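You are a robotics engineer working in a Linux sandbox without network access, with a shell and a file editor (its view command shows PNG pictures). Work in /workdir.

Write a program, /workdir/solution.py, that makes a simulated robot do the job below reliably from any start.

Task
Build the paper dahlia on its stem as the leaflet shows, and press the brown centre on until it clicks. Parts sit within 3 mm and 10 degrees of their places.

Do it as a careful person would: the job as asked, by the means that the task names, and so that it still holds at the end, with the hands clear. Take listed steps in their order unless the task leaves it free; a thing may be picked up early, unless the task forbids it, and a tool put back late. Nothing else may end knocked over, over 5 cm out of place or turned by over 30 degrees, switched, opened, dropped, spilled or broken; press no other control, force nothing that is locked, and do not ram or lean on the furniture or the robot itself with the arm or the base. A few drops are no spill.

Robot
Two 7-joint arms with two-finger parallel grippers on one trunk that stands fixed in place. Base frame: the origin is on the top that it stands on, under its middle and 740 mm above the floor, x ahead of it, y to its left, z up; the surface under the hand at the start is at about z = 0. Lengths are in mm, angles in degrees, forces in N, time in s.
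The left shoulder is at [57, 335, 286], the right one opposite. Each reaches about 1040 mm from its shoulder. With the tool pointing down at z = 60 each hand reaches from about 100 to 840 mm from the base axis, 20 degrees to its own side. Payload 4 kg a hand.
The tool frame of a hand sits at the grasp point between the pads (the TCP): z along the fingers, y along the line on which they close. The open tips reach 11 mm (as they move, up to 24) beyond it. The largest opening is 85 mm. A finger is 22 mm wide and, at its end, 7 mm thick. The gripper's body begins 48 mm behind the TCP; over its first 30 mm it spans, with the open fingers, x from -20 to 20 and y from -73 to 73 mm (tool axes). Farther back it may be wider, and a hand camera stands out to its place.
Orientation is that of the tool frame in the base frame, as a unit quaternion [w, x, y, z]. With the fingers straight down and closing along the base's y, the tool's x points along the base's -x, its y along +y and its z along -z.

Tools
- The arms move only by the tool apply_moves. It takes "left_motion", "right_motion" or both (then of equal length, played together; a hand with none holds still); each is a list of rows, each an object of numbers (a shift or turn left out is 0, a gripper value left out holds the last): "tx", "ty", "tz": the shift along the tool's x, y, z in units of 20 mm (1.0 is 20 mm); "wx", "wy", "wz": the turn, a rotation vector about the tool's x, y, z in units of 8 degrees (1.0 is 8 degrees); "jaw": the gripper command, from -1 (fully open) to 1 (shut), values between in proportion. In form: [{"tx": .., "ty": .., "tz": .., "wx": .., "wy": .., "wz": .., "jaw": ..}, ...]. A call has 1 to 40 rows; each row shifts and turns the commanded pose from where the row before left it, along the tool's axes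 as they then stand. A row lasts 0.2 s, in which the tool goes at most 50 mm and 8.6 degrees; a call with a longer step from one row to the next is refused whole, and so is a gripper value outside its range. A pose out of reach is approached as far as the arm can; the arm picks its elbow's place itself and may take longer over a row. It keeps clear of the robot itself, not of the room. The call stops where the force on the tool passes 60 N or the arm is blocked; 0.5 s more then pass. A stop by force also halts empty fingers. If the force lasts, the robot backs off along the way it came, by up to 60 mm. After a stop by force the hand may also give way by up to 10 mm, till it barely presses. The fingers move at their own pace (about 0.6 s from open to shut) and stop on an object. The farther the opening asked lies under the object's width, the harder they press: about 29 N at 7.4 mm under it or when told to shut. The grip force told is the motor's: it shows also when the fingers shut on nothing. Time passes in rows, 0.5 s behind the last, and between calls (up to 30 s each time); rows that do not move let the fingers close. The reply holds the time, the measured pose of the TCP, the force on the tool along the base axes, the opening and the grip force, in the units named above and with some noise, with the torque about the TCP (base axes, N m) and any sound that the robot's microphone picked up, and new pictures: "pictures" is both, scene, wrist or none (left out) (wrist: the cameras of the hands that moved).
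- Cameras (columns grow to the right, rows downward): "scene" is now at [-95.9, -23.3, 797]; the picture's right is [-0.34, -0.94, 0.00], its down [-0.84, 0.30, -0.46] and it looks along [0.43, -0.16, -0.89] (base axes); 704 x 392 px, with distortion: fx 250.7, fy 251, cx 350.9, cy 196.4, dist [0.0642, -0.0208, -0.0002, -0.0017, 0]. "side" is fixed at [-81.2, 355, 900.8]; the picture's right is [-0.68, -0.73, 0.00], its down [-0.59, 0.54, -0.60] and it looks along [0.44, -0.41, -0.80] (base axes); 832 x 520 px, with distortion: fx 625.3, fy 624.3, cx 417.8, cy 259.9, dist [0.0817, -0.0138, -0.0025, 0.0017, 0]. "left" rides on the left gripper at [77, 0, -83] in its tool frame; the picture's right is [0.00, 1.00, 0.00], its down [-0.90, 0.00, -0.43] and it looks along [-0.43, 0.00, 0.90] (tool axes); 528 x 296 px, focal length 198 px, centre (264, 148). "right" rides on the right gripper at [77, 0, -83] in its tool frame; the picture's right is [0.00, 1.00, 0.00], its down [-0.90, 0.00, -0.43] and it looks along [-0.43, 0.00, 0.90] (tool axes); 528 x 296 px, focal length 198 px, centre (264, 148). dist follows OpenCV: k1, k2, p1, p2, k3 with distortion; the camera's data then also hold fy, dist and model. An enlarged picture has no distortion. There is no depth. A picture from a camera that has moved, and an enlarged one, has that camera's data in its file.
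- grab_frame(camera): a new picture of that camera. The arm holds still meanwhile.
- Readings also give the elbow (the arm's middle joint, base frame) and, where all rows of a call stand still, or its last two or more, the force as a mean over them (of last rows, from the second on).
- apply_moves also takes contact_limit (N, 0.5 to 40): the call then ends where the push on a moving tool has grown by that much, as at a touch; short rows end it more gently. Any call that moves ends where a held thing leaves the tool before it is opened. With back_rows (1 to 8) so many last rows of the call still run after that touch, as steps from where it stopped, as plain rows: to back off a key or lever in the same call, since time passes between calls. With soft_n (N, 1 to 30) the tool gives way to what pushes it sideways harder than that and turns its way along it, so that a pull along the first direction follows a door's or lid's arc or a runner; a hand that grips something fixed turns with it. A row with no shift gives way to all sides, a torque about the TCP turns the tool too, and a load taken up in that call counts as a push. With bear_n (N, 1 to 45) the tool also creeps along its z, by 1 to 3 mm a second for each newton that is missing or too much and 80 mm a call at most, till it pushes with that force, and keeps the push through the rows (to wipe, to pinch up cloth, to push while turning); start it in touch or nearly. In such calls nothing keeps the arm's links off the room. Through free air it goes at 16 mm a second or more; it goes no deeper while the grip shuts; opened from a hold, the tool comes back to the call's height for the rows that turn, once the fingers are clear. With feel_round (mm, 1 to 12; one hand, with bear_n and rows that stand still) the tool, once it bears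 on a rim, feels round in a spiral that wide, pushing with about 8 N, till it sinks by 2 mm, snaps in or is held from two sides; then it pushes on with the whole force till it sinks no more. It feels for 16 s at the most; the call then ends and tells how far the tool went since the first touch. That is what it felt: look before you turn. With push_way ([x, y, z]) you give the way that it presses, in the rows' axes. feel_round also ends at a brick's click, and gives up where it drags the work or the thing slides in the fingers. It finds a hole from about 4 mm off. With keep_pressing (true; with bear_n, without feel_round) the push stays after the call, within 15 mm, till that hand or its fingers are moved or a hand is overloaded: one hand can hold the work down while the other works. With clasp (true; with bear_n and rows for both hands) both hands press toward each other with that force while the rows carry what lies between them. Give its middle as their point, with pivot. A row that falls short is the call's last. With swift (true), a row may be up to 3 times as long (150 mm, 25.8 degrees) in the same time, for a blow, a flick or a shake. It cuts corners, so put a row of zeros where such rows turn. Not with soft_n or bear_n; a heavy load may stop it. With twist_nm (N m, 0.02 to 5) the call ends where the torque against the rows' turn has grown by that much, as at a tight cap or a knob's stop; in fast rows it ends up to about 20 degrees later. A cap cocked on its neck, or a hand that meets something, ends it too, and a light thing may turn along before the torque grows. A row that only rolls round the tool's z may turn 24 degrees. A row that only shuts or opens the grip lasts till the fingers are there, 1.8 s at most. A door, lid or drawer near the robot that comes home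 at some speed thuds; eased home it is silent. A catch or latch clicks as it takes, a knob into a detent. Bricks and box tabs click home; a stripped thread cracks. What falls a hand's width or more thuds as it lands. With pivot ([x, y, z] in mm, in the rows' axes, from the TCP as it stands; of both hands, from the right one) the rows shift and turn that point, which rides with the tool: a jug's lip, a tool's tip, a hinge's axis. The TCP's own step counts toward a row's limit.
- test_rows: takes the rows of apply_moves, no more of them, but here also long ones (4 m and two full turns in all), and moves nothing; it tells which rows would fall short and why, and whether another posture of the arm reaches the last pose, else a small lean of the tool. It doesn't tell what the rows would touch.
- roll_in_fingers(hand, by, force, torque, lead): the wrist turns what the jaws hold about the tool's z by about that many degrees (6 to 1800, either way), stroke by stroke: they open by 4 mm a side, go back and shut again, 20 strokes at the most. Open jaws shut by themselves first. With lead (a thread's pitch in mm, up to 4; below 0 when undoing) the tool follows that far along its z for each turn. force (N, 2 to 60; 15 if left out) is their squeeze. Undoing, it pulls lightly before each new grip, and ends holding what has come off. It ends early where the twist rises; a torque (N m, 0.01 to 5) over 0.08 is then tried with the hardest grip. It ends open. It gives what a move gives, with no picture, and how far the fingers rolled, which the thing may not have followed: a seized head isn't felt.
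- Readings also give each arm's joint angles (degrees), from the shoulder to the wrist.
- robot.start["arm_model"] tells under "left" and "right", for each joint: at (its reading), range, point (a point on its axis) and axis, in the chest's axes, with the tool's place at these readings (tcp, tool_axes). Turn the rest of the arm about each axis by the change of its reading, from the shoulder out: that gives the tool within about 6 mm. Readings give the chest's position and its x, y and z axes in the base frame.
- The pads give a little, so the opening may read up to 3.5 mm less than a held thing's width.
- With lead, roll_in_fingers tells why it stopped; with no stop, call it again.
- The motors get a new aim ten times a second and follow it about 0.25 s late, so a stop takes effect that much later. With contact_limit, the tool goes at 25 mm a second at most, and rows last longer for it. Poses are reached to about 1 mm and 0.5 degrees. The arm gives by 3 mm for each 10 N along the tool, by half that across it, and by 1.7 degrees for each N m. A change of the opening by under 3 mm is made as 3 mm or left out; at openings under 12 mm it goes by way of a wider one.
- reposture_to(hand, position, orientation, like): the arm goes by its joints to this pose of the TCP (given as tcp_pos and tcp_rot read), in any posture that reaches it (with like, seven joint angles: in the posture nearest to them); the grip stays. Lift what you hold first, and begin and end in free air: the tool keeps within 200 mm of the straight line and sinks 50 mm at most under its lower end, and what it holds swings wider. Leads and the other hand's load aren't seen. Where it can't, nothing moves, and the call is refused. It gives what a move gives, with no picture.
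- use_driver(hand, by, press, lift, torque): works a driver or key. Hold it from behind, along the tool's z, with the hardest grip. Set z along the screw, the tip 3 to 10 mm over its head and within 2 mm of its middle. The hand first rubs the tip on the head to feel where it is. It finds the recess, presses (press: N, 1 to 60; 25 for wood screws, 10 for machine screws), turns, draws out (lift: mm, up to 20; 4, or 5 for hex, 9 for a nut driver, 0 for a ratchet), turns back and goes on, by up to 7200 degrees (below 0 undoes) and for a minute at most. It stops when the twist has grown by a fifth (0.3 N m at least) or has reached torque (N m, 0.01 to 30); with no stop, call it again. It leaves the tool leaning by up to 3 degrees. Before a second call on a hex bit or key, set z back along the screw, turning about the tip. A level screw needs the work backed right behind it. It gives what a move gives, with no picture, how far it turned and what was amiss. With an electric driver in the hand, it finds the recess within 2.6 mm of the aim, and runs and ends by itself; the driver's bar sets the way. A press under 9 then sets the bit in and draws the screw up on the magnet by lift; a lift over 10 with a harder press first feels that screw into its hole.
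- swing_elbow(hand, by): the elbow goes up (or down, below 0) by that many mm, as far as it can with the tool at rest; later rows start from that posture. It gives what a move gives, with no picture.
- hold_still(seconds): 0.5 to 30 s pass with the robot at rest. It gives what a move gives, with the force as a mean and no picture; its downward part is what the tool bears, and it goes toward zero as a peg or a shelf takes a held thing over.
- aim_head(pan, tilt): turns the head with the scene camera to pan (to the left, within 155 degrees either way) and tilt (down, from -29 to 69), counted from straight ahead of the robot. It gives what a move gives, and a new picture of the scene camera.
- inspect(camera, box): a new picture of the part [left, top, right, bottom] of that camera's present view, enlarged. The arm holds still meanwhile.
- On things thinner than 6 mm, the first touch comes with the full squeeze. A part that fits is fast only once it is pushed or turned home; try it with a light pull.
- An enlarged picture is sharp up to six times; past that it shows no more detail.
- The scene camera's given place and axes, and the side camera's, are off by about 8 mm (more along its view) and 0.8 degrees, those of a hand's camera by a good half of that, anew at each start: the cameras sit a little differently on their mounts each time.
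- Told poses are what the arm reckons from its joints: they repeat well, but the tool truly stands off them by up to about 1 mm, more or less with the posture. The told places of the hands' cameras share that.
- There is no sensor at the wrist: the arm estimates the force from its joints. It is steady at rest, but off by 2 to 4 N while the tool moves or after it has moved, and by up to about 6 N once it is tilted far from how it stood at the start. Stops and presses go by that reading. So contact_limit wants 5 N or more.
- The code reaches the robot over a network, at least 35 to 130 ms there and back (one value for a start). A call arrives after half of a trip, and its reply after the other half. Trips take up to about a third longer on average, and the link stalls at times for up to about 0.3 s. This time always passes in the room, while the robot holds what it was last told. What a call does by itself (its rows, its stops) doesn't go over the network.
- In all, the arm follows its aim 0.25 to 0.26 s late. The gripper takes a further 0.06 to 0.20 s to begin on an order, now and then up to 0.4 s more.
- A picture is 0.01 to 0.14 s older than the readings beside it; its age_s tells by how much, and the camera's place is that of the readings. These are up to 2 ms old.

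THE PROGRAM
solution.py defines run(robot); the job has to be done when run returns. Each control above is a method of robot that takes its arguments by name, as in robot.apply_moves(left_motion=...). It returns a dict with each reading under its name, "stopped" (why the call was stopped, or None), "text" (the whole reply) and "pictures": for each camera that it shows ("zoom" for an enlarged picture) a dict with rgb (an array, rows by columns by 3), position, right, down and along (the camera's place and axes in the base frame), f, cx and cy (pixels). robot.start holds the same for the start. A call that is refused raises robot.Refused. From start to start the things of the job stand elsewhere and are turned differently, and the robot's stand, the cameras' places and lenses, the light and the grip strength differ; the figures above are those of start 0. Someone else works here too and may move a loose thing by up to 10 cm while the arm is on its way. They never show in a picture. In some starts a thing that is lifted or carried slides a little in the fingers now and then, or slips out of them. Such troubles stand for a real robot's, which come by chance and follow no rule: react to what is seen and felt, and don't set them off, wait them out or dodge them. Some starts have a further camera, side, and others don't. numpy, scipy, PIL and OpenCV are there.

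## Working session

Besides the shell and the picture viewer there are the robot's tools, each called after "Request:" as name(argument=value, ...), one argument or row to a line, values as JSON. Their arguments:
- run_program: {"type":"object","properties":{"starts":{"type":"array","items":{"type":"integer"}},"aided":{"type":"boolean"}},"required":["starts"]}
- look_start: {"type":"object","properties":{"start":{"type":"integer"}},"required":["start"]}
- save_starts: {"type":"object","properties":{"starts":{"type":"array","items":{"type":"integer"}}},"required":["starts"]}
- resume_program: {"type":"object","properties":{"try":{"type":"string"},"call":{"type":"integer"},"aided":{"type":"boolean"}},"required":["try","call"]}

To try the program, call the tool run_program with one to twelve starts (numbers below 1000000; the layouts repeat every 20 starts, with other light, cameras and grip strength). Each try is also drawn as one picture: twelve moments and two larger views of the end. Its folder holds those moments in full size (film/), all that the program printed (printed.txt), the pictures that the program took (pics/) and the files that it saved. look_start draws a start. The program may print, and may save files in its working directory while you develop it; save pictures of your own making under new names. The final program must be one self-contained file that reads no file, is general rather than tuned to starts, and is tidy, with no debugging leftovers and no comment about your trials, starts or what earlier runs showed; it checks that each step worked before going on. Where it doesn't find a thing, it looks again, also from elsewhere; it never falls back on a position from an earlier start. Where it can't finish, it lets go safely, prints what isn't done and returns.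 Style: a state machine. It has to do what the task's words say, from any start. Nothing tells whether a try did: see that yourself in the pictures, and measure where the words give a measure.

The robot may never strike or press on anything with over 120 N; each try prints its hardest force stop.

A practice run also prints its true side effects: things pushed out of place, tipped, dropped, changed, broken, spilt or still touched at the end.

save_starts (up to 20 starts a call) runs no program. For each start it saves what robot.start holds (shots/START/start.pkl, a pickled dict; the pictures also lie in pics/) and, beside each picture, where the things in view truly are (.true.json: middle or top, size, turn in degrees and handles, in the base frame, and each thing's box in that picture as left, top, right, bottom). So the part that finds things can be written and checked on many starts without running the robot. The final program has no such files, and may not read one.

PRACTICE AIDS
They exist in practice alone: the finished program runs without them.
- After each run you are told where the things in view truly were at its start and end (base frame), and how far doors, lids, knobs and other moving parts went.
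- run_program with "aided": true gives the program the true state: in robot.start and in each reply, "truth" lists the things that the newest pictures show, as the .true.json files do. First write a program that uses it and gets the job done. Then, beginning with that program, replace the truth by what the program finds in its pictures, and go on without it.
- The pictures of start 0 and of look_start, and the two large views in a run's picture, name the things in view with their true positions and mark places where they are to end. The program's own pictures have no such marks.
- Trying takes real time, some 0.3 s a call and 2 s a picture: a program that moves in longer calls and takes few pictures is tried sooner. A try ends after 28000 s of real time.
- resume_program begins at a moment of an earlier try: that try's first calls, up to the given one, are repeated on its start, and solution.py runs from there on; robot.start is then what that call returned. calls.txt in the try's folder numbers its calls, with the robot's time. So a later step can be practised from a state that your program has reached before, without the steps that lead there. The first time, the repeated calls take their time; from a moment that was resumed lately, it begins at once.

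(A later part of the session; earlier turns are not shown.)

View /workdir/pics/sheet0.png

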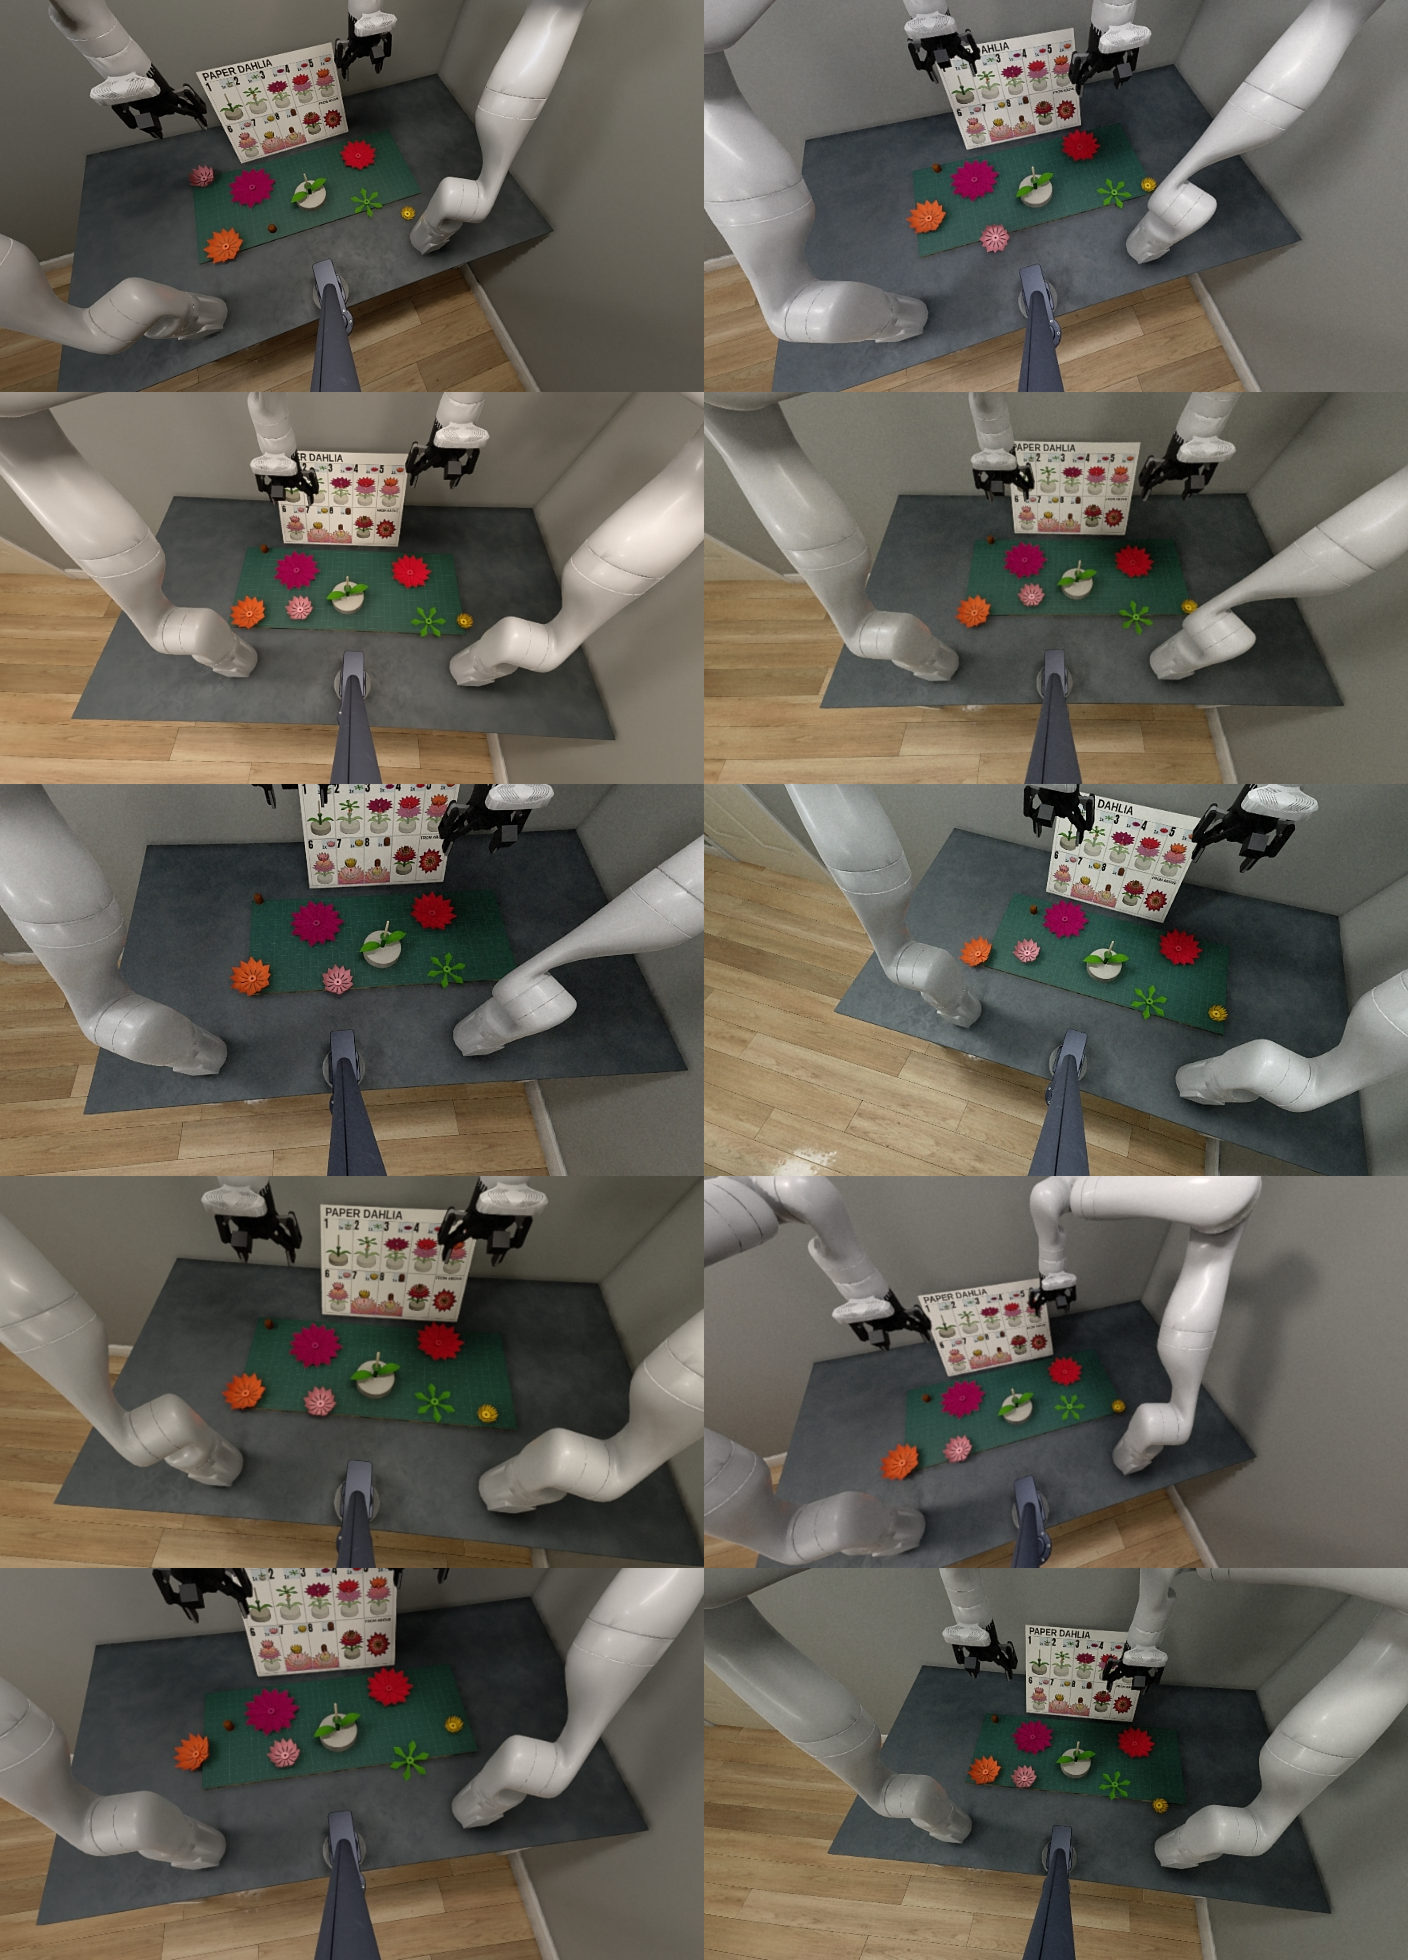

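```bash
cd /workdir; cat > lib0.py <<'E'
import numpy as np, cv2, pickle
from scipy.spatial.transform import Rotation as Rot
def q2R(q): return Rot.from_quat([q[1],q[2],q[3],q[0]]).as_matrix()
DOWN=np.diag([-1.,1,-1])
def Rz(a): return Rot.from_euler('z',a,degrees=True).as_matrix()
def Ry(a): return Rot.from_euler('y',a,degrees=True).as_matrix()
def Rx(a): return Rot.from_euler('x',a,degrees=True).as_matrix()
class B:
    def __init__(s,robot):
        s.r=robot; s.st=dict(robot.start); s.n=0
    def pose(s,h): return np.array(s.st[h+'_tcp_pos'],float),q2R(s.st[h+'_tcp_rot'])
    def rows(s,p0,R0,p1,R1,step=40,ang=7.5,jaw=None):
        rv=Rot.from_matrix(R0.T@R1).as_rotvec()
        n=max(1,int(np.ceil(max(np.linalg.norm(p1-p0)/step,np.degrees(np.linalg.norm(rv))/ang))))
        out=[];R=R0
        for i in range(n):
            t=R.T@(p1-p0)/n/20; w=np.degrees(rv)/n/8
            d=dict(tx=t[0],ty=t[1],tz=t[2],wx=w[0],wy=w[1],wz=w[2])
            d={k:float(v) for k,v in d.items()}
            if jaw is not None: d['jaw']=jaw
            out.append(d); R=R@Rot.from_rotvec(rv/n).as_matrix()
        return out
    def go(s,h,p,R=None,step=40,jaw=None,**kw):
        p0,R0=s.pose(h)
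        if R is None: R=R0
        rows=s.rows(p0,R0,np.array(p,float),R,step,jaw=jaw)
        for i in range(0,len(rows),40):
            o=s.r.apply_moves(**{h+'_motion':rows[i:i+40]},**kw); s.st.update(o)
        p1,R1=s.pose(h)
        print('go',h,np.round(p,1),'->',p1,'angerr %.2f'%np.degrees(Rot.from_matrix(R1.T@R).magnitude()),o['stopped'],o[h+'_ft_force'],o[h+'_width'],o[h+'_joint angles'])
        return o
    def jaw(s,h,w):
        o=s.r.apply_moves(**{h+'_motion':[dict(jaw=float(1-2*w/85))]}); s.st.update(o)
        print('jaw',w,o[h+'_width'],o[h+'_grasp_force'],o[h+'_ft_force'])
        return o
    def save(s,name,pic):
        cv2.imwrite(name+'.png',np.ascontiguousarray(pic['rgb'][:,:,::-1])); pickle.dump(pic,open(name+'.pkl','wb'))
    def zoom(s,cam,box,name):
        o=s.r.inspect(camera=cam,box=[int(b) for b in box]); pic=o['pictures']['zoom']; s.save(name,pic)
        print(name,pic['rgb'].shape,{k:v for k,v in pic.items() if k!='rgb'})
        return o
    def grab(s,cam,name):
        o=s.r.grab_frame(camera=cam); pic=o['pictures'][cam]; s.save(name,pic); return o
def proj(c,P):
    d=np.asarray(P,float)-c['position']; z=d@c['along']
    return np.stack([c['cx']+c['f']*(d@c['right'])/z,c['cy']+c.get('fy',c['f'])*(d@c['down'])/z],-1)
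CAMP=np.array([77.,0,-83]); CAMA=np.array([-.43,0,.903])
def viewpose(target,dist,R):
    return np.array(target,float)-R@CAMA*dist-R@CAMP
E
cat lib0.py > solution.py; cat >> solution.py <<'E'
def run(robot):
    b=B(robot)
    b.go('right',[450,-330,330],DOWN)
    b.go('left',[420,300,330],DOWN)
    o=robot.aim_head(pan=0,tilt=45); b.st.update(o); c=o['pictures']['scene']
    print(o['text'])
    b.save('head',c)
    u=proj(c,[620,-28,133])
    b.zoom('scene',[u[0]-70,u[1]-50,u[0]+70,u[1]+50],'leaf')
    R=Ry(-35)@DOWN
    p=viewpose([620,-28,133],330,R)
    b.go('left',p,R)
    b.grab('left','lf')
    b.zoom('left',[124,48,404,248],'lf_all')
    b.zoom('left',[124,48,264,148],'lf_a')
    b.zoom('left',[264,48,404,148],'lf_b')
    b.zoom('left',[124,148,264,248],'lf_c')
    b.zoom('left',[264,148,404,248],'lf_d')
E
```

```text
(no output)
```

Request:
run_program(
  starts=[0],
  aided=true,
)

```text
start 0: the program ran to its end; ended at 7 s after 11 calls; force stops 0; side effects: none; picture: runs/003_start0/film.png
truly, at the start (base frame, mm): calyx middle [235.0, -197.0, 14.0], turned 175.0 degrees; largest petal ring middle [415.0, 152.0, 16.0], turned -90.0 degrees; large petal ring middle [422.0, -237.0, 20.0], turned -90.0 degrees; medium petal ring middle [234.0, 262.0, 24.0], turned -35.0 degrees; small petal ring middle [501.0, 302.0, 25.0], turned 64.0 degrees; stamen ring middle [152.0, -311.0, 12.0], turned 20.0 degrees; flower centre middle [244.0, 120.0, 23.0], turned -56.0 degrees; dahlia leaflet middle [640.0, -28.0, 133.0], turned -88.0 degrees; dahlia stem stand middle [315.0, -25.0, 86.0], turned -90.0 degrees; dahlia project board middle [360.0, -25.0, 5.0], turned -90.0 degrees
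truly, at the end (base frame, mm): calyx middle [235.0, -197.0, 14.0], turned 175.0 degrees; largest petal ring middle [415.0, 152.0, 16.0], turned -90.0 degrees; large petal ring middle [422.0, -237.0, 20.0], turned -90.0 degrees; medium petal ring middle [234.0, 262.0, 24.0], turned -35.0 degrees; small petal ring middle [501.0, 302.0, 25.0], turned 64.0 degrees; stamen ring middle [152.0, -311.0, 12.0], turned 20.0 degrees; flower centre middle [244.0, 120.0, 23.0], turned -56.0 degrees; dahlia leaflet middle [640.0, -28.0, 133.0], turned -88.0 degrees; dahlia stem stand middle [315.0, -25.0, 86.0], turned -90.0 degrees; dahlia project board middle [360.0, -25.0, 5.0], turned -90.0 degrees
20 300 330] -> [420.6 299.9 330. ] angerr 0.23 None [1.8, -1.9, 1.6] 85.0 [-47.7, 18.3, -69.3, 92.8, 17.1, 80.9, 156.7]
time: 3.7
left_tcp_pos: [420.5, 299.9, 329.8]
left_tcp_rot: [-0.001, 0.0, 1.0, 0.0]
left_ft_force: [2.8, -1.0, 1.4]
left_ft_torque: [0.34, 0.25, 0.06]
left_width: 85.0
left_grasp_force: 0.0
left_joint angles: [-47.4, 18.3, -69.1, 92.8, 17.2, 81.0, 156.4]
left_elbow: [139.0, 430.0, 687.0]
right_tcp_pos: [449.7, -329.9, 329.7]
right_tcp_rot: [0.0, 0.0, 1.0, 0.0]
right_ft_force: [0.9, 0.9, -1.5]
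right_ft_torque: [-0.07, 0.36, 0.13]
right_width: 85.0
right_grasp_force: 0.1
right_joint angles: [-46.5, 22.7, -66.9, 88.4, 20.9, 82.8, 158.6]
right_elbow: [161.0, -449.9, 675.9]
chest position: [0.0, -0.1, 285.7]
chest axes: [[1.0, 0.0, 0.0], [0.0, 1.0, 0.0], [0.0, 0.0, 1.0]]
head pan, tilt: [0.1, 45.1]
leaf (390, 704, 3) {'position': array([-7.130e+01,  1.000e-01,  8.214e+02]), 'right': array([ 0.0013, -1.    ,  0.    ]), 'down': array([-0.7078, -0.0009, -0.7064]), 'along': array([ 0.7064,  0.0009, -0.7078]), 'f': 982.1, 'cx': 324.2, 'cy': 200.5, 'age_s': 0.033}
go left [443.5 -28.  271.9] -> [444.6 -27.3 273. ] angerr 0.31 None [0.9, -2.8, 0.6] 85.0 [26.6, 27.2, -48.2, 99.1, 61.6, 64.5, 80.3]
lf_all (296, 528, 3) {'position': array([333.4, -28.9, 296.6]), 'right': array([-0.0032,  1.    ,  0.0017]), 'down': array([4.891e-01, 1.000e-04, 8.723e-01]), 'along': array([ 0.8723,  0.0036, -0.489 ]), 'f': 293.8, 'cx': 264.0, 'cy': 148.0, 'age_s': 0.03}
lf_a (296, 528, 3) {'position': array([333.4, -28.8, 296.6]), 'right': array([-0.0031,  1.    ,  0.0018]), 'down': array([ 0.489 , -0.    ,  0.8723]), 'along': array([ 0.8723,  0.0037, -0.489 ]), 'f': 587.6, 'cx': 471.2, 'cy': 296.0, 'age_s': 0.044}
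lf_b (296, 528, 3) {'position': array([333.4, -28.8, 296.6]), 'right': array([-0.0031,  1.    ,  0.0018]), 'down': array([ 4.890e-01, -1.000e-04,  8.723e-01]), 'along': array([ 0.8723,  0.0036, -0.489 ]), 'f': 587.6, 'cx': 56.8, 'cy': 296.0, 'age_s': 0.044}
lf_c (296, 528, 3) {'position': array([333.4, -28.8, 296.6]), 'right': array([-0.003 ,  1.    ,  0.0019]), 'down': array([ 4.890e-01, -2.000e-04,  8.723e-01]), 'along': array([ 0.8723,  0.0036, -0.489 ]), 'f': 587.6, 'cx': 471.2, 'cy': 0.0, 'age_s': 0.024}
lf_d (296, 528, 3) {'position': array([333.3, -28.8, 296.6]), 'right': array([-0.0029,  1.    ,  0.0019]), 'down': array([ 4.890e-01, -2.000e-04,  8.723e-01]), 'along': array([ 0.8723,  0.0035, -0.489 ]), 'f': 587.6, 'cx': 56.8, 'cy': 0.0, 'age_s': 0.038}
```

```bash
cd /workdir; ls runs/003_start0 runs/003_start0/*/; cat runs/003_start0/calls.txt; cd runs/003_start0; python3 -c "
import cv2,numpy as np
r=lambda n:cv2.imread(n+'.png')
im=np.vstack([np.hstack([r('lf_a')[:,57:471],r('lf_b')[:,57:471]]),np.hstack([r('lf_c')[:,57:471],r('lf_d')[:,57:471]])])[::-1,::-1]
cv2.imwrite('/workdir/pics/leaf.png',cv2.resize(im,None,fx=2,fy=2,interpolation=cv2.INTER_CUBIC))
"
```

```text
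runs/003_start0:
calls.txt
film
film.png
head.pkl
head.png
leaf.pkl
leaf.png
lf.pkl
lf.png
lf_a.pkl
lf_a.png
lf_all.pkl
lf_all.png
lf_b.pkl
lf_b.png
lf_c.pkl
lf_c.png
lf_d.pkl
lf_d.png
pics
printed.txt
solution.py

runs/003_start0/film/:
00_0s.png
01_0s.png
02_0s.png
03_4s.png
04_4s.png
05_4s.png
06_4s.png
07_4s.png
08_4s.png
09_7s.png
10_7s.png
11_7s.png

runs/003_start0/pics/:
000_left.json
000_left.png
000_right.json
000_right.png
000_scene.json
000_scene.png
000_side.json
000_side.png
003_scene.json
003_scene.png
004_zoom.json
004_zoom.png
006_left.json
006_left.png
007_zoom.json
007_zoom.png
008_zoom.json
008_zoom.png
009_zoom.json
009_zoom.png
010_zoom.json
010_zoom.png
011_zoom.json
011_zoom.png
1 1.2 s apply_moves
2 2.4 s apply_moves
3 3.7 s aim_head
4 3.8 s inspect
5 6.9 s apply_moves
6 7.0 s grab_frame
7 7.1 s inspect
8 7.2 s inspect
9 7.3 s inspect
10 7.4 s inspect
11 7.4 s inspect
```

View /workdir/pics/leaf.png

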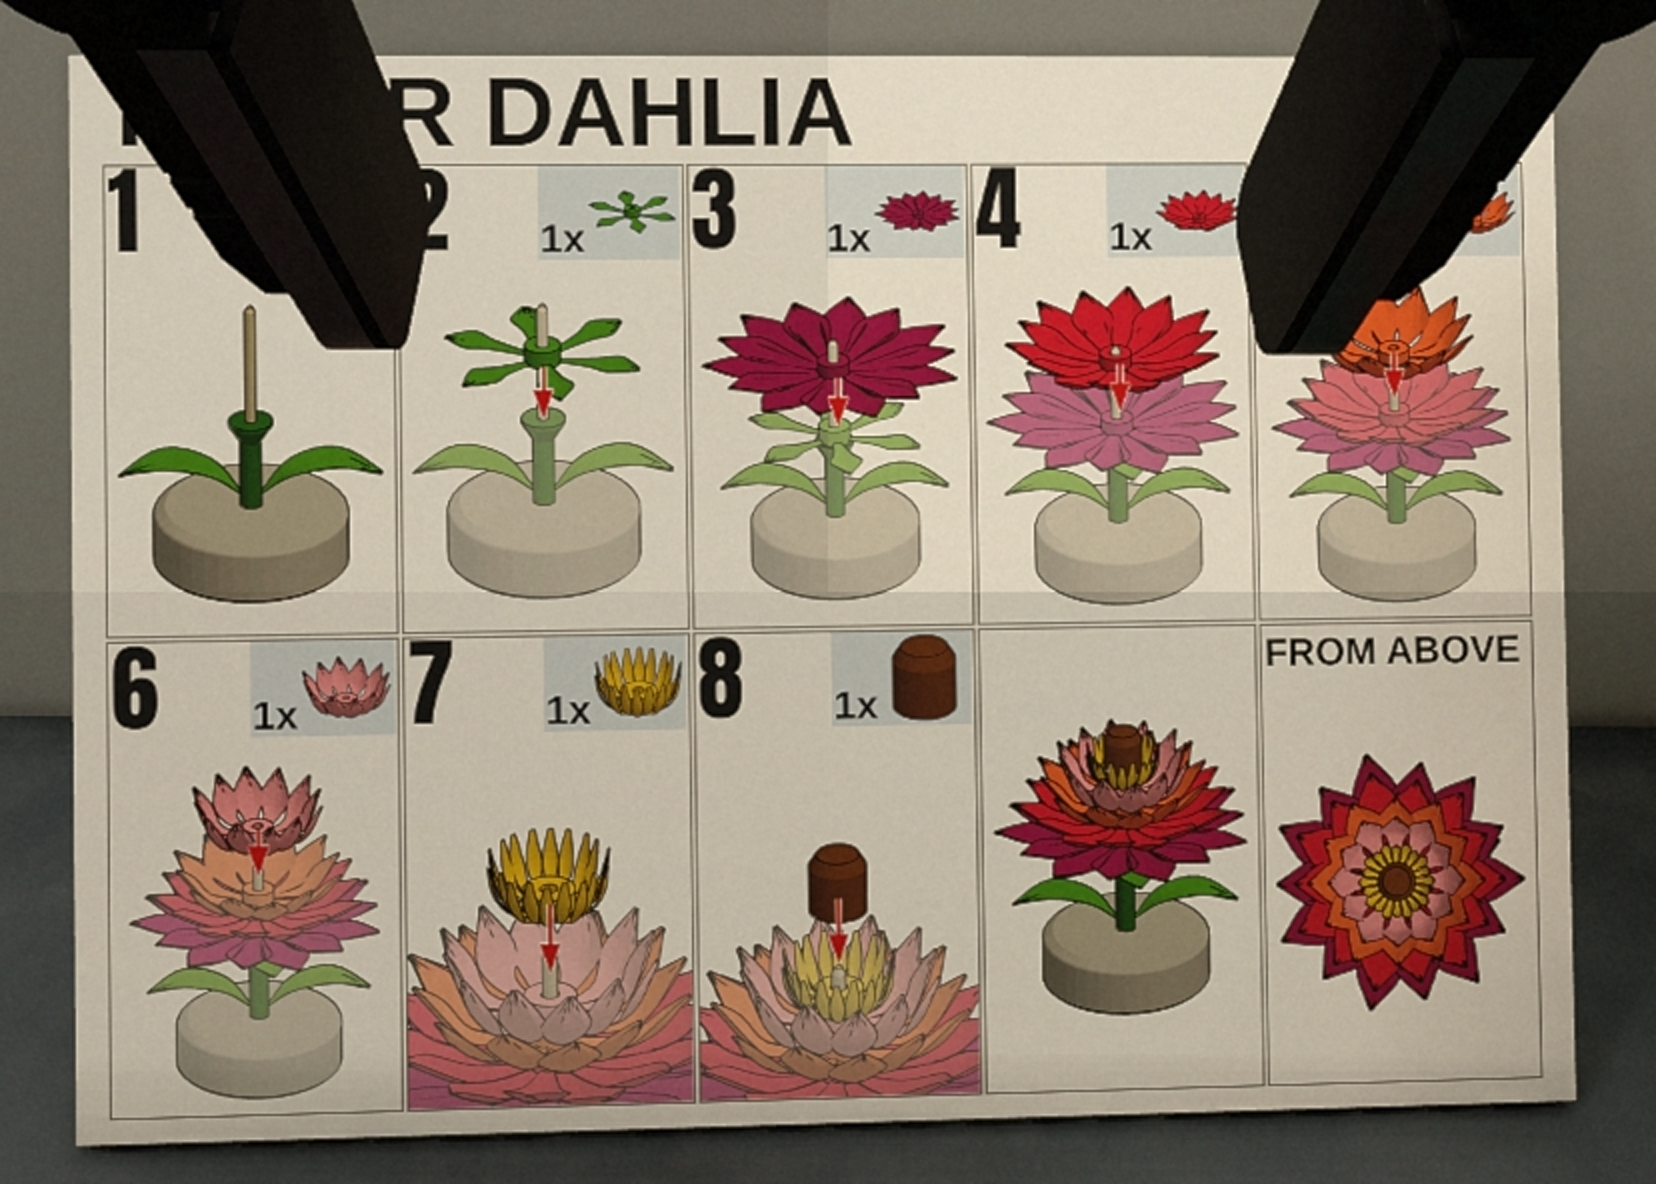

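```bash
cd /workdir; cat lib0.py > solution.py; cat >> solution.py <<'E'
def zoomat(b,h,P,half,name):
    p,R=b.pose(h)
    c=dict(position=p+R@CAMP,along=R@CAMA/np.linalg.norm(CAMA),right=R@np.array([0,1.,0]),f=198.5,cx=264,cy=148)
    c['down']=np.cross(c['along'],c['right'])
    u=proj(c,P); z=(np.array(P)-c['position'])@c['along']; s=198.5*half/z
    b.zoom(h,[max(0,u[0]-s),max(0,u[1]-s),min(528,u[0]+s),min(296,u[1]+s)],name)
def run(robot):
    b=B(robot)
    T={t['name']:t for t in robot.start['truth']} if isinstance(robot.start['truth'],list) else robot.start['truth']
    print(T)
    b.go('right',[450,-330,330],DOWN)
    R=Ry(-35)@DOWN
    p=viewpose([620,-28,133],330,R)
    b.go('left',p,R)
    b.zoom('left',[133,85,183,135],'above')
    b.zoom('left',[165,80,225,145],'done')
    b.zoom('left',[300,170,370,220],'p12')
    b.zoom('left',[240,170,320,220],'p23')
    b.zoom('left',[160,170,260,220],'p45')
    b.zoom('left',[215,60,315,140],'p78')
    b.go('left',[400,150,300],DOWN)
    Rv=Ry(25.4)@DOWN
    for h,n,half in [('left','largest petal ring',90),('left','medium petal ring',65),('left','small petal ring',50),('left','flower centre',20),('right','large petal ring',75),('right','calyx',65),('right','stamen ring',30)]:
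        c=np.array(T[n]['centre'])
        R=Rv
        p=viewpose(c,220,R)
        p0,_=b.pose(h)
        b.go(h,[p[0],p[1],max(p[2],230)],R)
        b.go(h,p,R)
        k=n.replace(' ','_')
        zoomat(b,h,c,half,k+'_top')
        zoomat(b,h,c,22,k+'_tophub')
        b.go(h,[p[0],p[1],230],R)
        if n=='flower centre': b.go('left',[400,250,300],DOWN)
E
```

```text
(no output)
```

Request:
run_program(
  starts=[0],
  aided=true,
)

```text
start 0: the program ran to its end; ended at 39 s after 45 calls; force stops 0; side effects: none; picture: runs/004_start0/film.png
truly, at the start (base frame, mm): calyx middle [235.0, -197.0, 14.0], turned 175.0 degrees; largest petal ring middle [415.0, 152.0, 16.0], turned -90.0 degrees; large petal ring middle [422.0, -237.0, 20.0], turned -90.0 degrees; medium petal ring middle [234.0, 262.0, 24.0], turned -35.0 degrees; small petal ring middle [501.0, 302.0, 25.0], turned 64.0 degrees; stamen ring middle [152.0, -311.0, 12.0], turned 20.0 degrees; flower centre middle [244.0, 120.0, 23.0], turned -56.0 degrees; dahlia leaflet middle [640.0, -28.0, 133.0], turned -88.0 degrees; dahlia stem stand middle [315.0, -25.0, 86.0], turned -90.0 degrees; dahlia project board middle [360.0, -25.0, 5.0], turned -90.0 degrees
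truly, at the end (base frame, mm): calyx middle [235.0, -197.0, 14.0], turned 175.0 degrees; largest petal ring middle [415.0, 152.0, 16.0], turned -90.0 degrees; large petal ring middle [422.0, -237.0, 20.0], turned -90.0 degrees; medium petal ring middle [234.0, 262.0, 24.0], turned -35.0 degrees; small petal ring middle [501.0, 302.0, 25.0], turned 64.0 degrees; stamen ring middle [152.0, -311.0, 12.0], turned 20.0 degrees; flower centre middle [244.0, 120.0, 23.0], turned -56.0 degrees; dahlia stem stand middle [315.0, -25.0, 86.0], turned -90.0 degrees; dahlia project board middle [360.0, -25.0, 5.0], turned -90.0 degrees; dahlia leaflet middle [640.0, -28.0, 133.0], turned -88.0 degrees
.3e-03, 1.0e+00, 3.0e-04]), 'down': array([ 1.    , -0.0063, -0.0016]), 'along': array([-1.6e-03,  3.0e-04, -1.0e+00]), 'f': 435.3, 'cx': 266.2, 'cy': 149.1, 'age_s': 0.04}
large_petal_ring_tophub (296, 528, 3) {'position': array([ 423.5, -236.1,  239.5]), 'right': array([6.4e-03, 1.0e+00, 4.0e-04]), 'down': array([ 1.    , -0.0064, -0.0012]), 'along': array([-1.2e-03,  4.0e-04, -1.0e+00]), 'f': 1469.0, 'cx': 271.4, 'cy': 148.0, 'age_s': 0.03}
go right [ 455.7 -237.   230. ] -> [ 456.3 -237.5  230.8] angerr 0.40 None [1.3, -0.3, -2.3] 85.0 [-17.2, 46.5, -54.8, 75.2, 22.6, 97.0, 144.0]
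go right [ 268.7 -197.   230. ] -> [ 267.4 -197.   230.3] angerr 0.16 None [1.6, -0.7, -1.3] 85.0 [-24.6, 28.8, -64.9, 108.9, 9.5, 78.4, 134.3]
go right [ 268.7 -197.   126. ] -> [ 268.1 -195.6  125.3] angerr 0.53 None [1.0, 0.7, 0.7] 85.0 [-16.7, 40.2, -56.1, 117.1, 19.1, 61.8, 129.0]
calyx_top (296, 528, 3) {'position': array([ 235.7, -194.9,  233.1]), 'right': array([ 0.0036,  1.    , -0.0019]), 'down': array([ 1.    , -0.0036, -0.0046]), 'along': array([-0.0046, -0.0019, -1.    ]), 'f': 498.0, 'cx': 269.0, 'cy': 145.5, 'age_s': 0.024}
calyx_tophub (296, 528, 3) {'position': array([ 236. , -195.7,  233.4]), 'right': array([0.0028, 1.    , 0.0017]), 'down': array([ 1.    , -0.0028, -0.0041]), 'along': array([-0.0041,  0.0017, -1.    ]), 'f': 1469.0, 'cx': 278.8, 'cy': 140.6, 'age_s': 0.025}
go right [ 268.7 -197.   230. ] -> [ 268.9 -197.8  231.2] angerr 0.78 None [1.1, 0.4, -0.2] 85.0 [-25.8, 29.0, -66.1, 109.0, 9.9, 78.2, 135.0]
go right [ 185.7 -311.   230. ] -> [ 185.4 -310.9  229.8] angerr 0.16 None [2.0, 0.0, -1.1] 85.0 [-65.4, 14.0, -79.4, 125.4, 6.7, 76.9, 160.2]
go right [ 185.7 -311.   124. ] -> [ 185.6 -312.1  124.9] angerr 0.40 None [-0.5, 0.3, 0.5] 85.0 [-41.2, 31.2, -60.7, 135.7, 21.6, 55.9, 141.7]
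stamen_ring_top (296, 528, 3) {'position': array([ 153. , -310.8,  232.4]), 'right': array([ 0.003 ,  1.    , -0.0039]), 'down': array([ 1.    , -0.0031, -0.0036]), 'along': array([-0.0036, -0.0039, -1.    ]), 'f': 1088.1, 'cx': 258.5, 'cy': 148.0, 'age_s': 0.032}
stamen_ring_tophub (296, 528, 3) {'position': array([ 152.5, -310.7,  231.9]), 'right': array([ 0.0038,  1.    , -0.004 ]), 'down': array([ 1.    , -0.0038, -0.002 ]), 'along': array([-0.002, -0.004, -1.   ]), 'f': 1469.0, 'cx': 260.3, 'cy': 148.0, 'age_s': 0.022}
go right [ 185.7 -311.   230. ] -> [ 186.1 -310.7  229.1] angerr 0.51 None [0.9, -0.2, -0.6] 85.0 [-66.8, 16.2, -83.4, 125.6, 8.3, 76.9, 156.5]
```

```bash
cd /workdir; cat > mont.py <<'E'
import sys,cv2,numpy as np
# mont.py out cols scale flip files...
out,cols,sc,flip=sys.argv[1],int(sys.argv[2]),float(sys.argv[3]),int(sys.argv[4])
ims=[]
for f in sys.argv[5:]:
    im=cv2.imread(f)
    if flip==1: im=im[::-1,::-1].copy()
    if flip==2: im=im[:,max(0,im.shape[1]//2-im.shape[0]//2):im.shape[1]//2+im.shape[0]//2].copy()
    im=cv2.resize(im,None,fx=sc,fy=sc,interpolation=cv2.INTER_CUBIC if sc>1 else cv2.INTER_AREA)
    cv2.putText(im,f.split('/')[-1][:-4],(3,14),0,0.5,(0,255,255),1); ims.append(im)
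H=max(i.shape[0] for i in ims);W=max(i.shape[1] for i in ims)
ims=[cv2.copyMakeBorder(i,0,H-i.shape[0],0,W-i.shape[1],0) for i in ims]
while len(ims)%cols: ims.append(np.zeros_like(ims[0]))
cv2.imwrite(out,np.vstack([np.hstack(ims[i:i+cols]) for i in range(0,len(ims),cols)]))
E
R=runs/004_start0; python3 mont.py pics/a.png 2 1.6 1 $R/{above,done,p12,p23,p45,p78}.png; python3 mont.py pics/b.png 4 1.5 2 $R/*_top.png;  python3 mont.py pics/c.png 4 1.5 2 $R/*_tophub.png
```

```text
(no output)
```

View /workdir/pics/a.png

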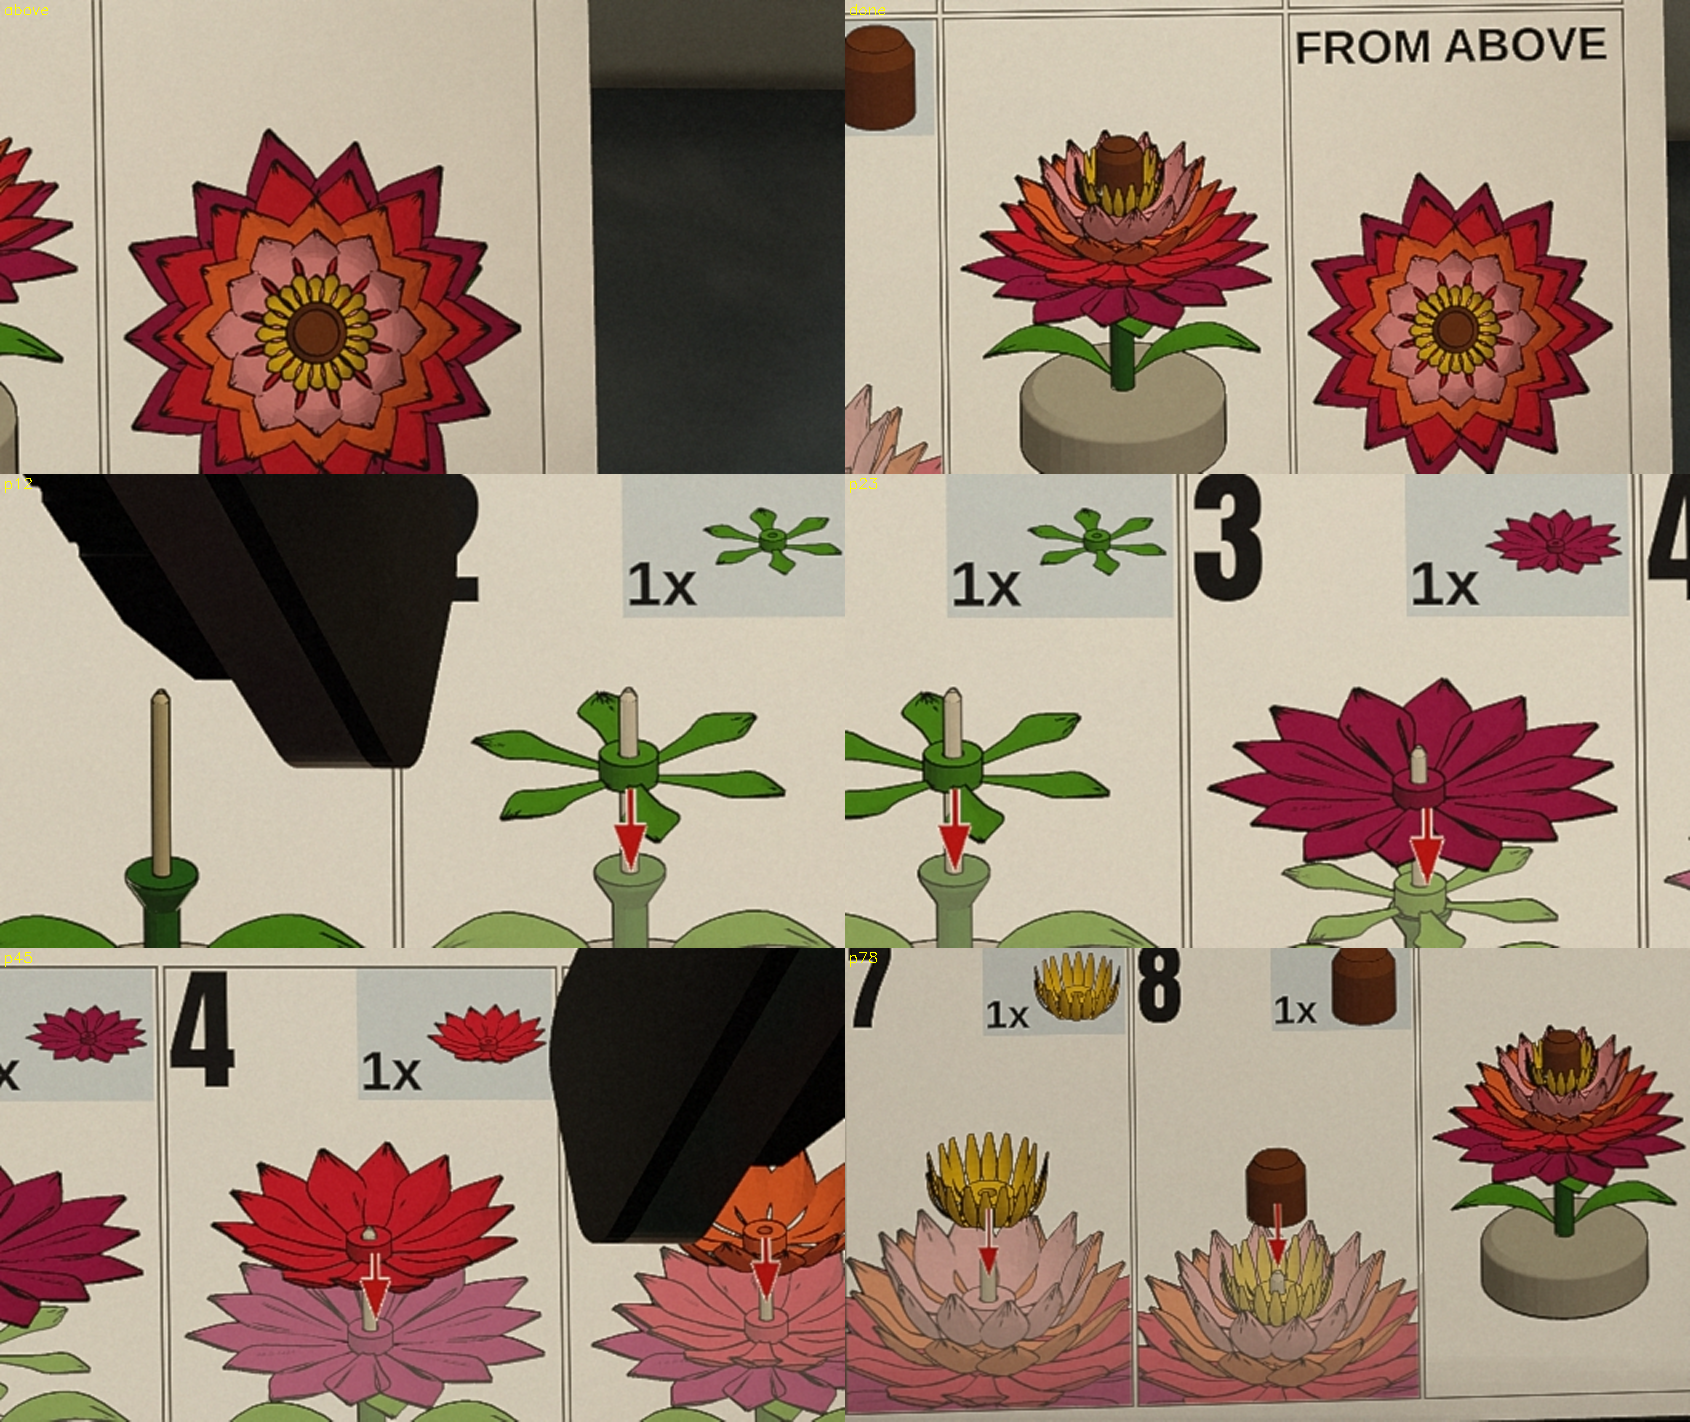

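View /workdir/pics/b.png

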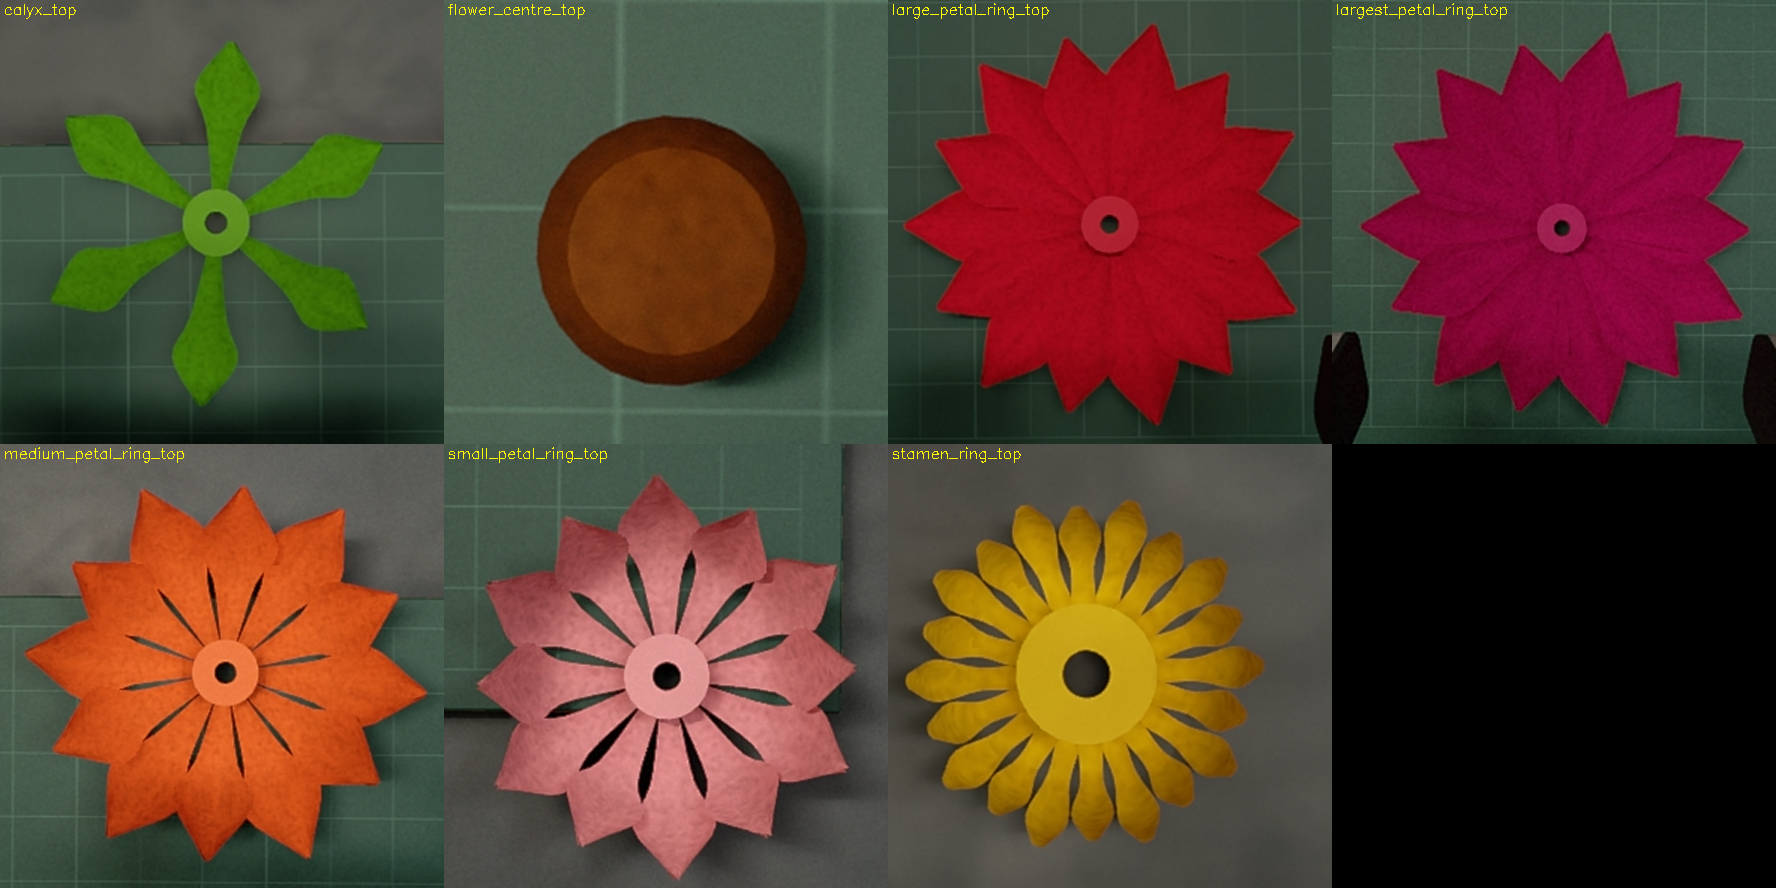

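View /workdir/pics/c.png

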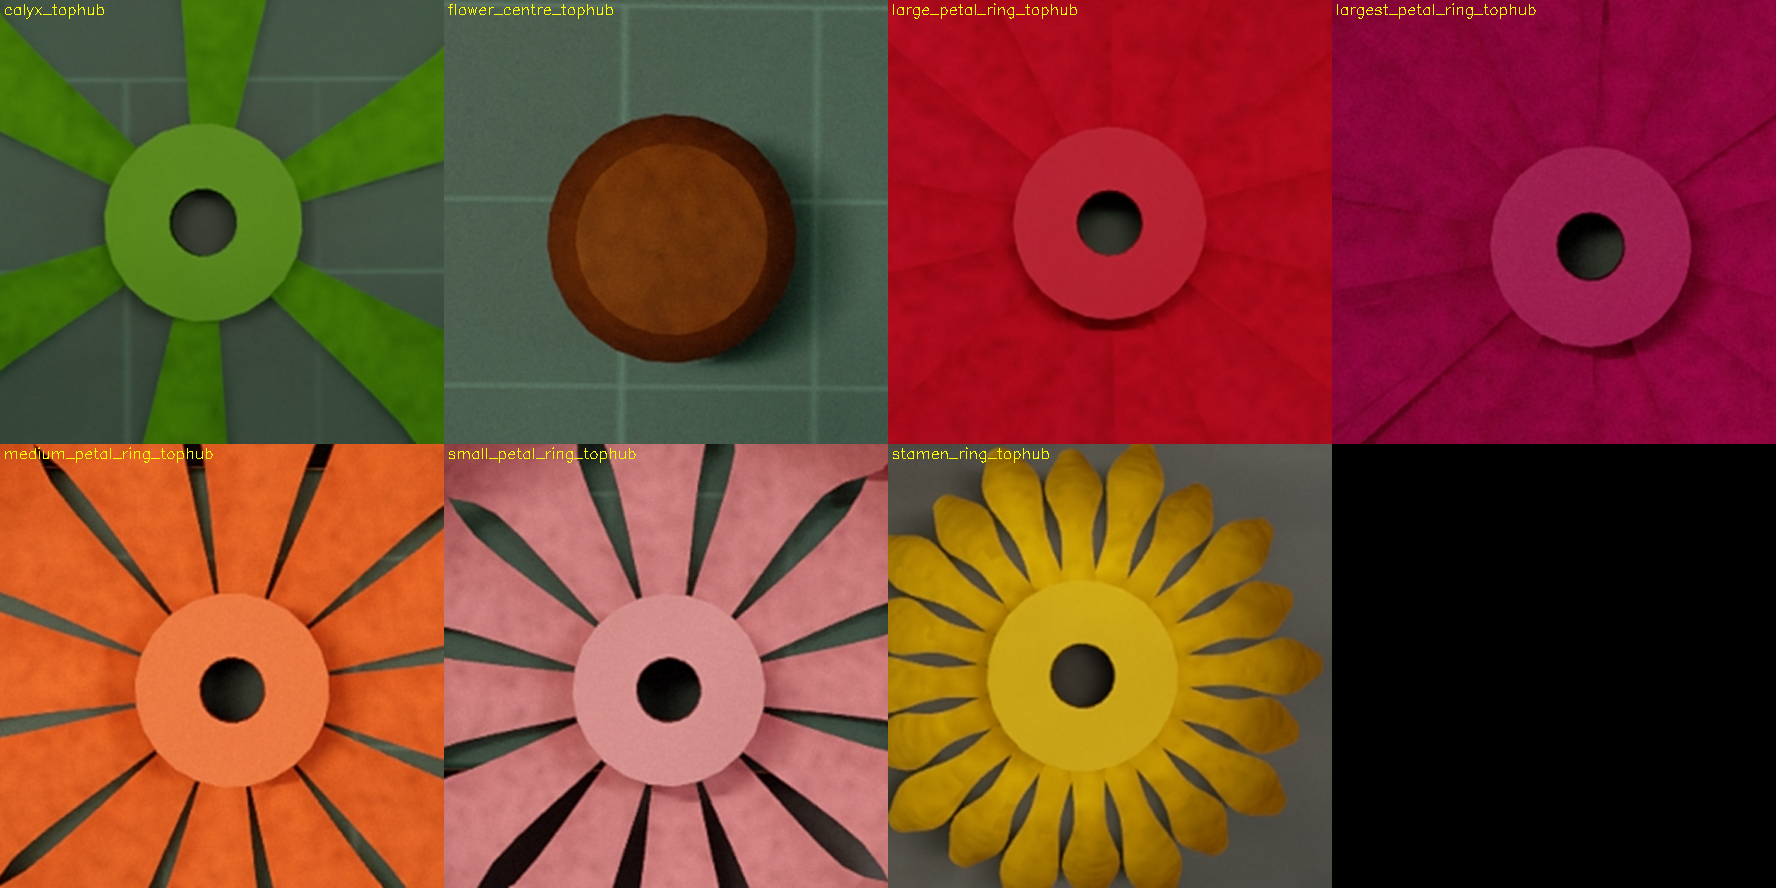

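```bash
cd /workdir; cat >> lib0.py <<'E'
def camof(b,h):
    p,R=b.pose(h)
    c=dict(position=p+R@CAMP,along=R@CAMA/np.linalg.norm(CAMA),right=R@np.array([0,1.,0]),f=198.5,cx=264,cy=148)
    c['down']=np.cross(c['along'],c['right']); return c
def zoomat(b,h,P,half,name):
    c=camof(b,h)
    u=proj(c,P); z=(np.array(P)-c['position'])@c['along']; s=198.5*half/z
    return b.zoom(h,[max(0,u[0]-s),max(0,u[1]-s),min(528,u[0]+s),min(296,u[1]+s)],name)
def hold(b,t=0.5):
    o=b.r.hold_still(seconds=t); b.st.update(o); return o
E
cat lib0.py > solution.py; cat >> solution.py <<'E'
def run(robot):
    b=B(robot)
    T={t['name']:t for t in robot.start['truth']}
    b.go('right',[450,-330,330],DOWN)
    # left hand, camera looks towards -y
    R=Rz(-90)@Ry(-45)@DOWN
    b.go('left',[315,200,260],Rz(-90)@DOWN)
    b.go('left',[315,130,150],R); hold(b)
    b.grab('left','s0')
    zoomat(b,'left',[315,-25,90],85,'stand')
    zoomat(b,'left',[315,-25,130],42,'pin')
    zoomat(b,'left',[315,-25,155],15,'tip')
    b.go('left',[315,200,260],Rz(-90)@DOWN)
    b.go('left',[400,250,300],DOWN)
    for h,n,half in [('right','large petal ring',50),('right','calyx',40),('right','stamen ring',22),('left','medium petal ring',45),('left','flower centre',22),('left','small petal ring',35),('left','largest petal ring',60)]:
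        c=np.array(T[n]['centre'])
        s=1 if h=='right' else -1
        R=Rz(90*s)@Ry(-40)@DOWN
        p=c+[0,-110*s,0]; p[2]=70
        p0,R0=b.pose(h)
        b.go(h,[p[0],p[1],230],R)
        b.go(h,p,R); hold(b)
        k=n.replace(' ','_')
        zoomat(b,h,c,half,k+'_side')
        b.go(h,[p[0],p[1],230],R)
        if n=='stamen ring': b.go('right',[400,-330,300],DOWN)
E
```

```text
(no output)
```

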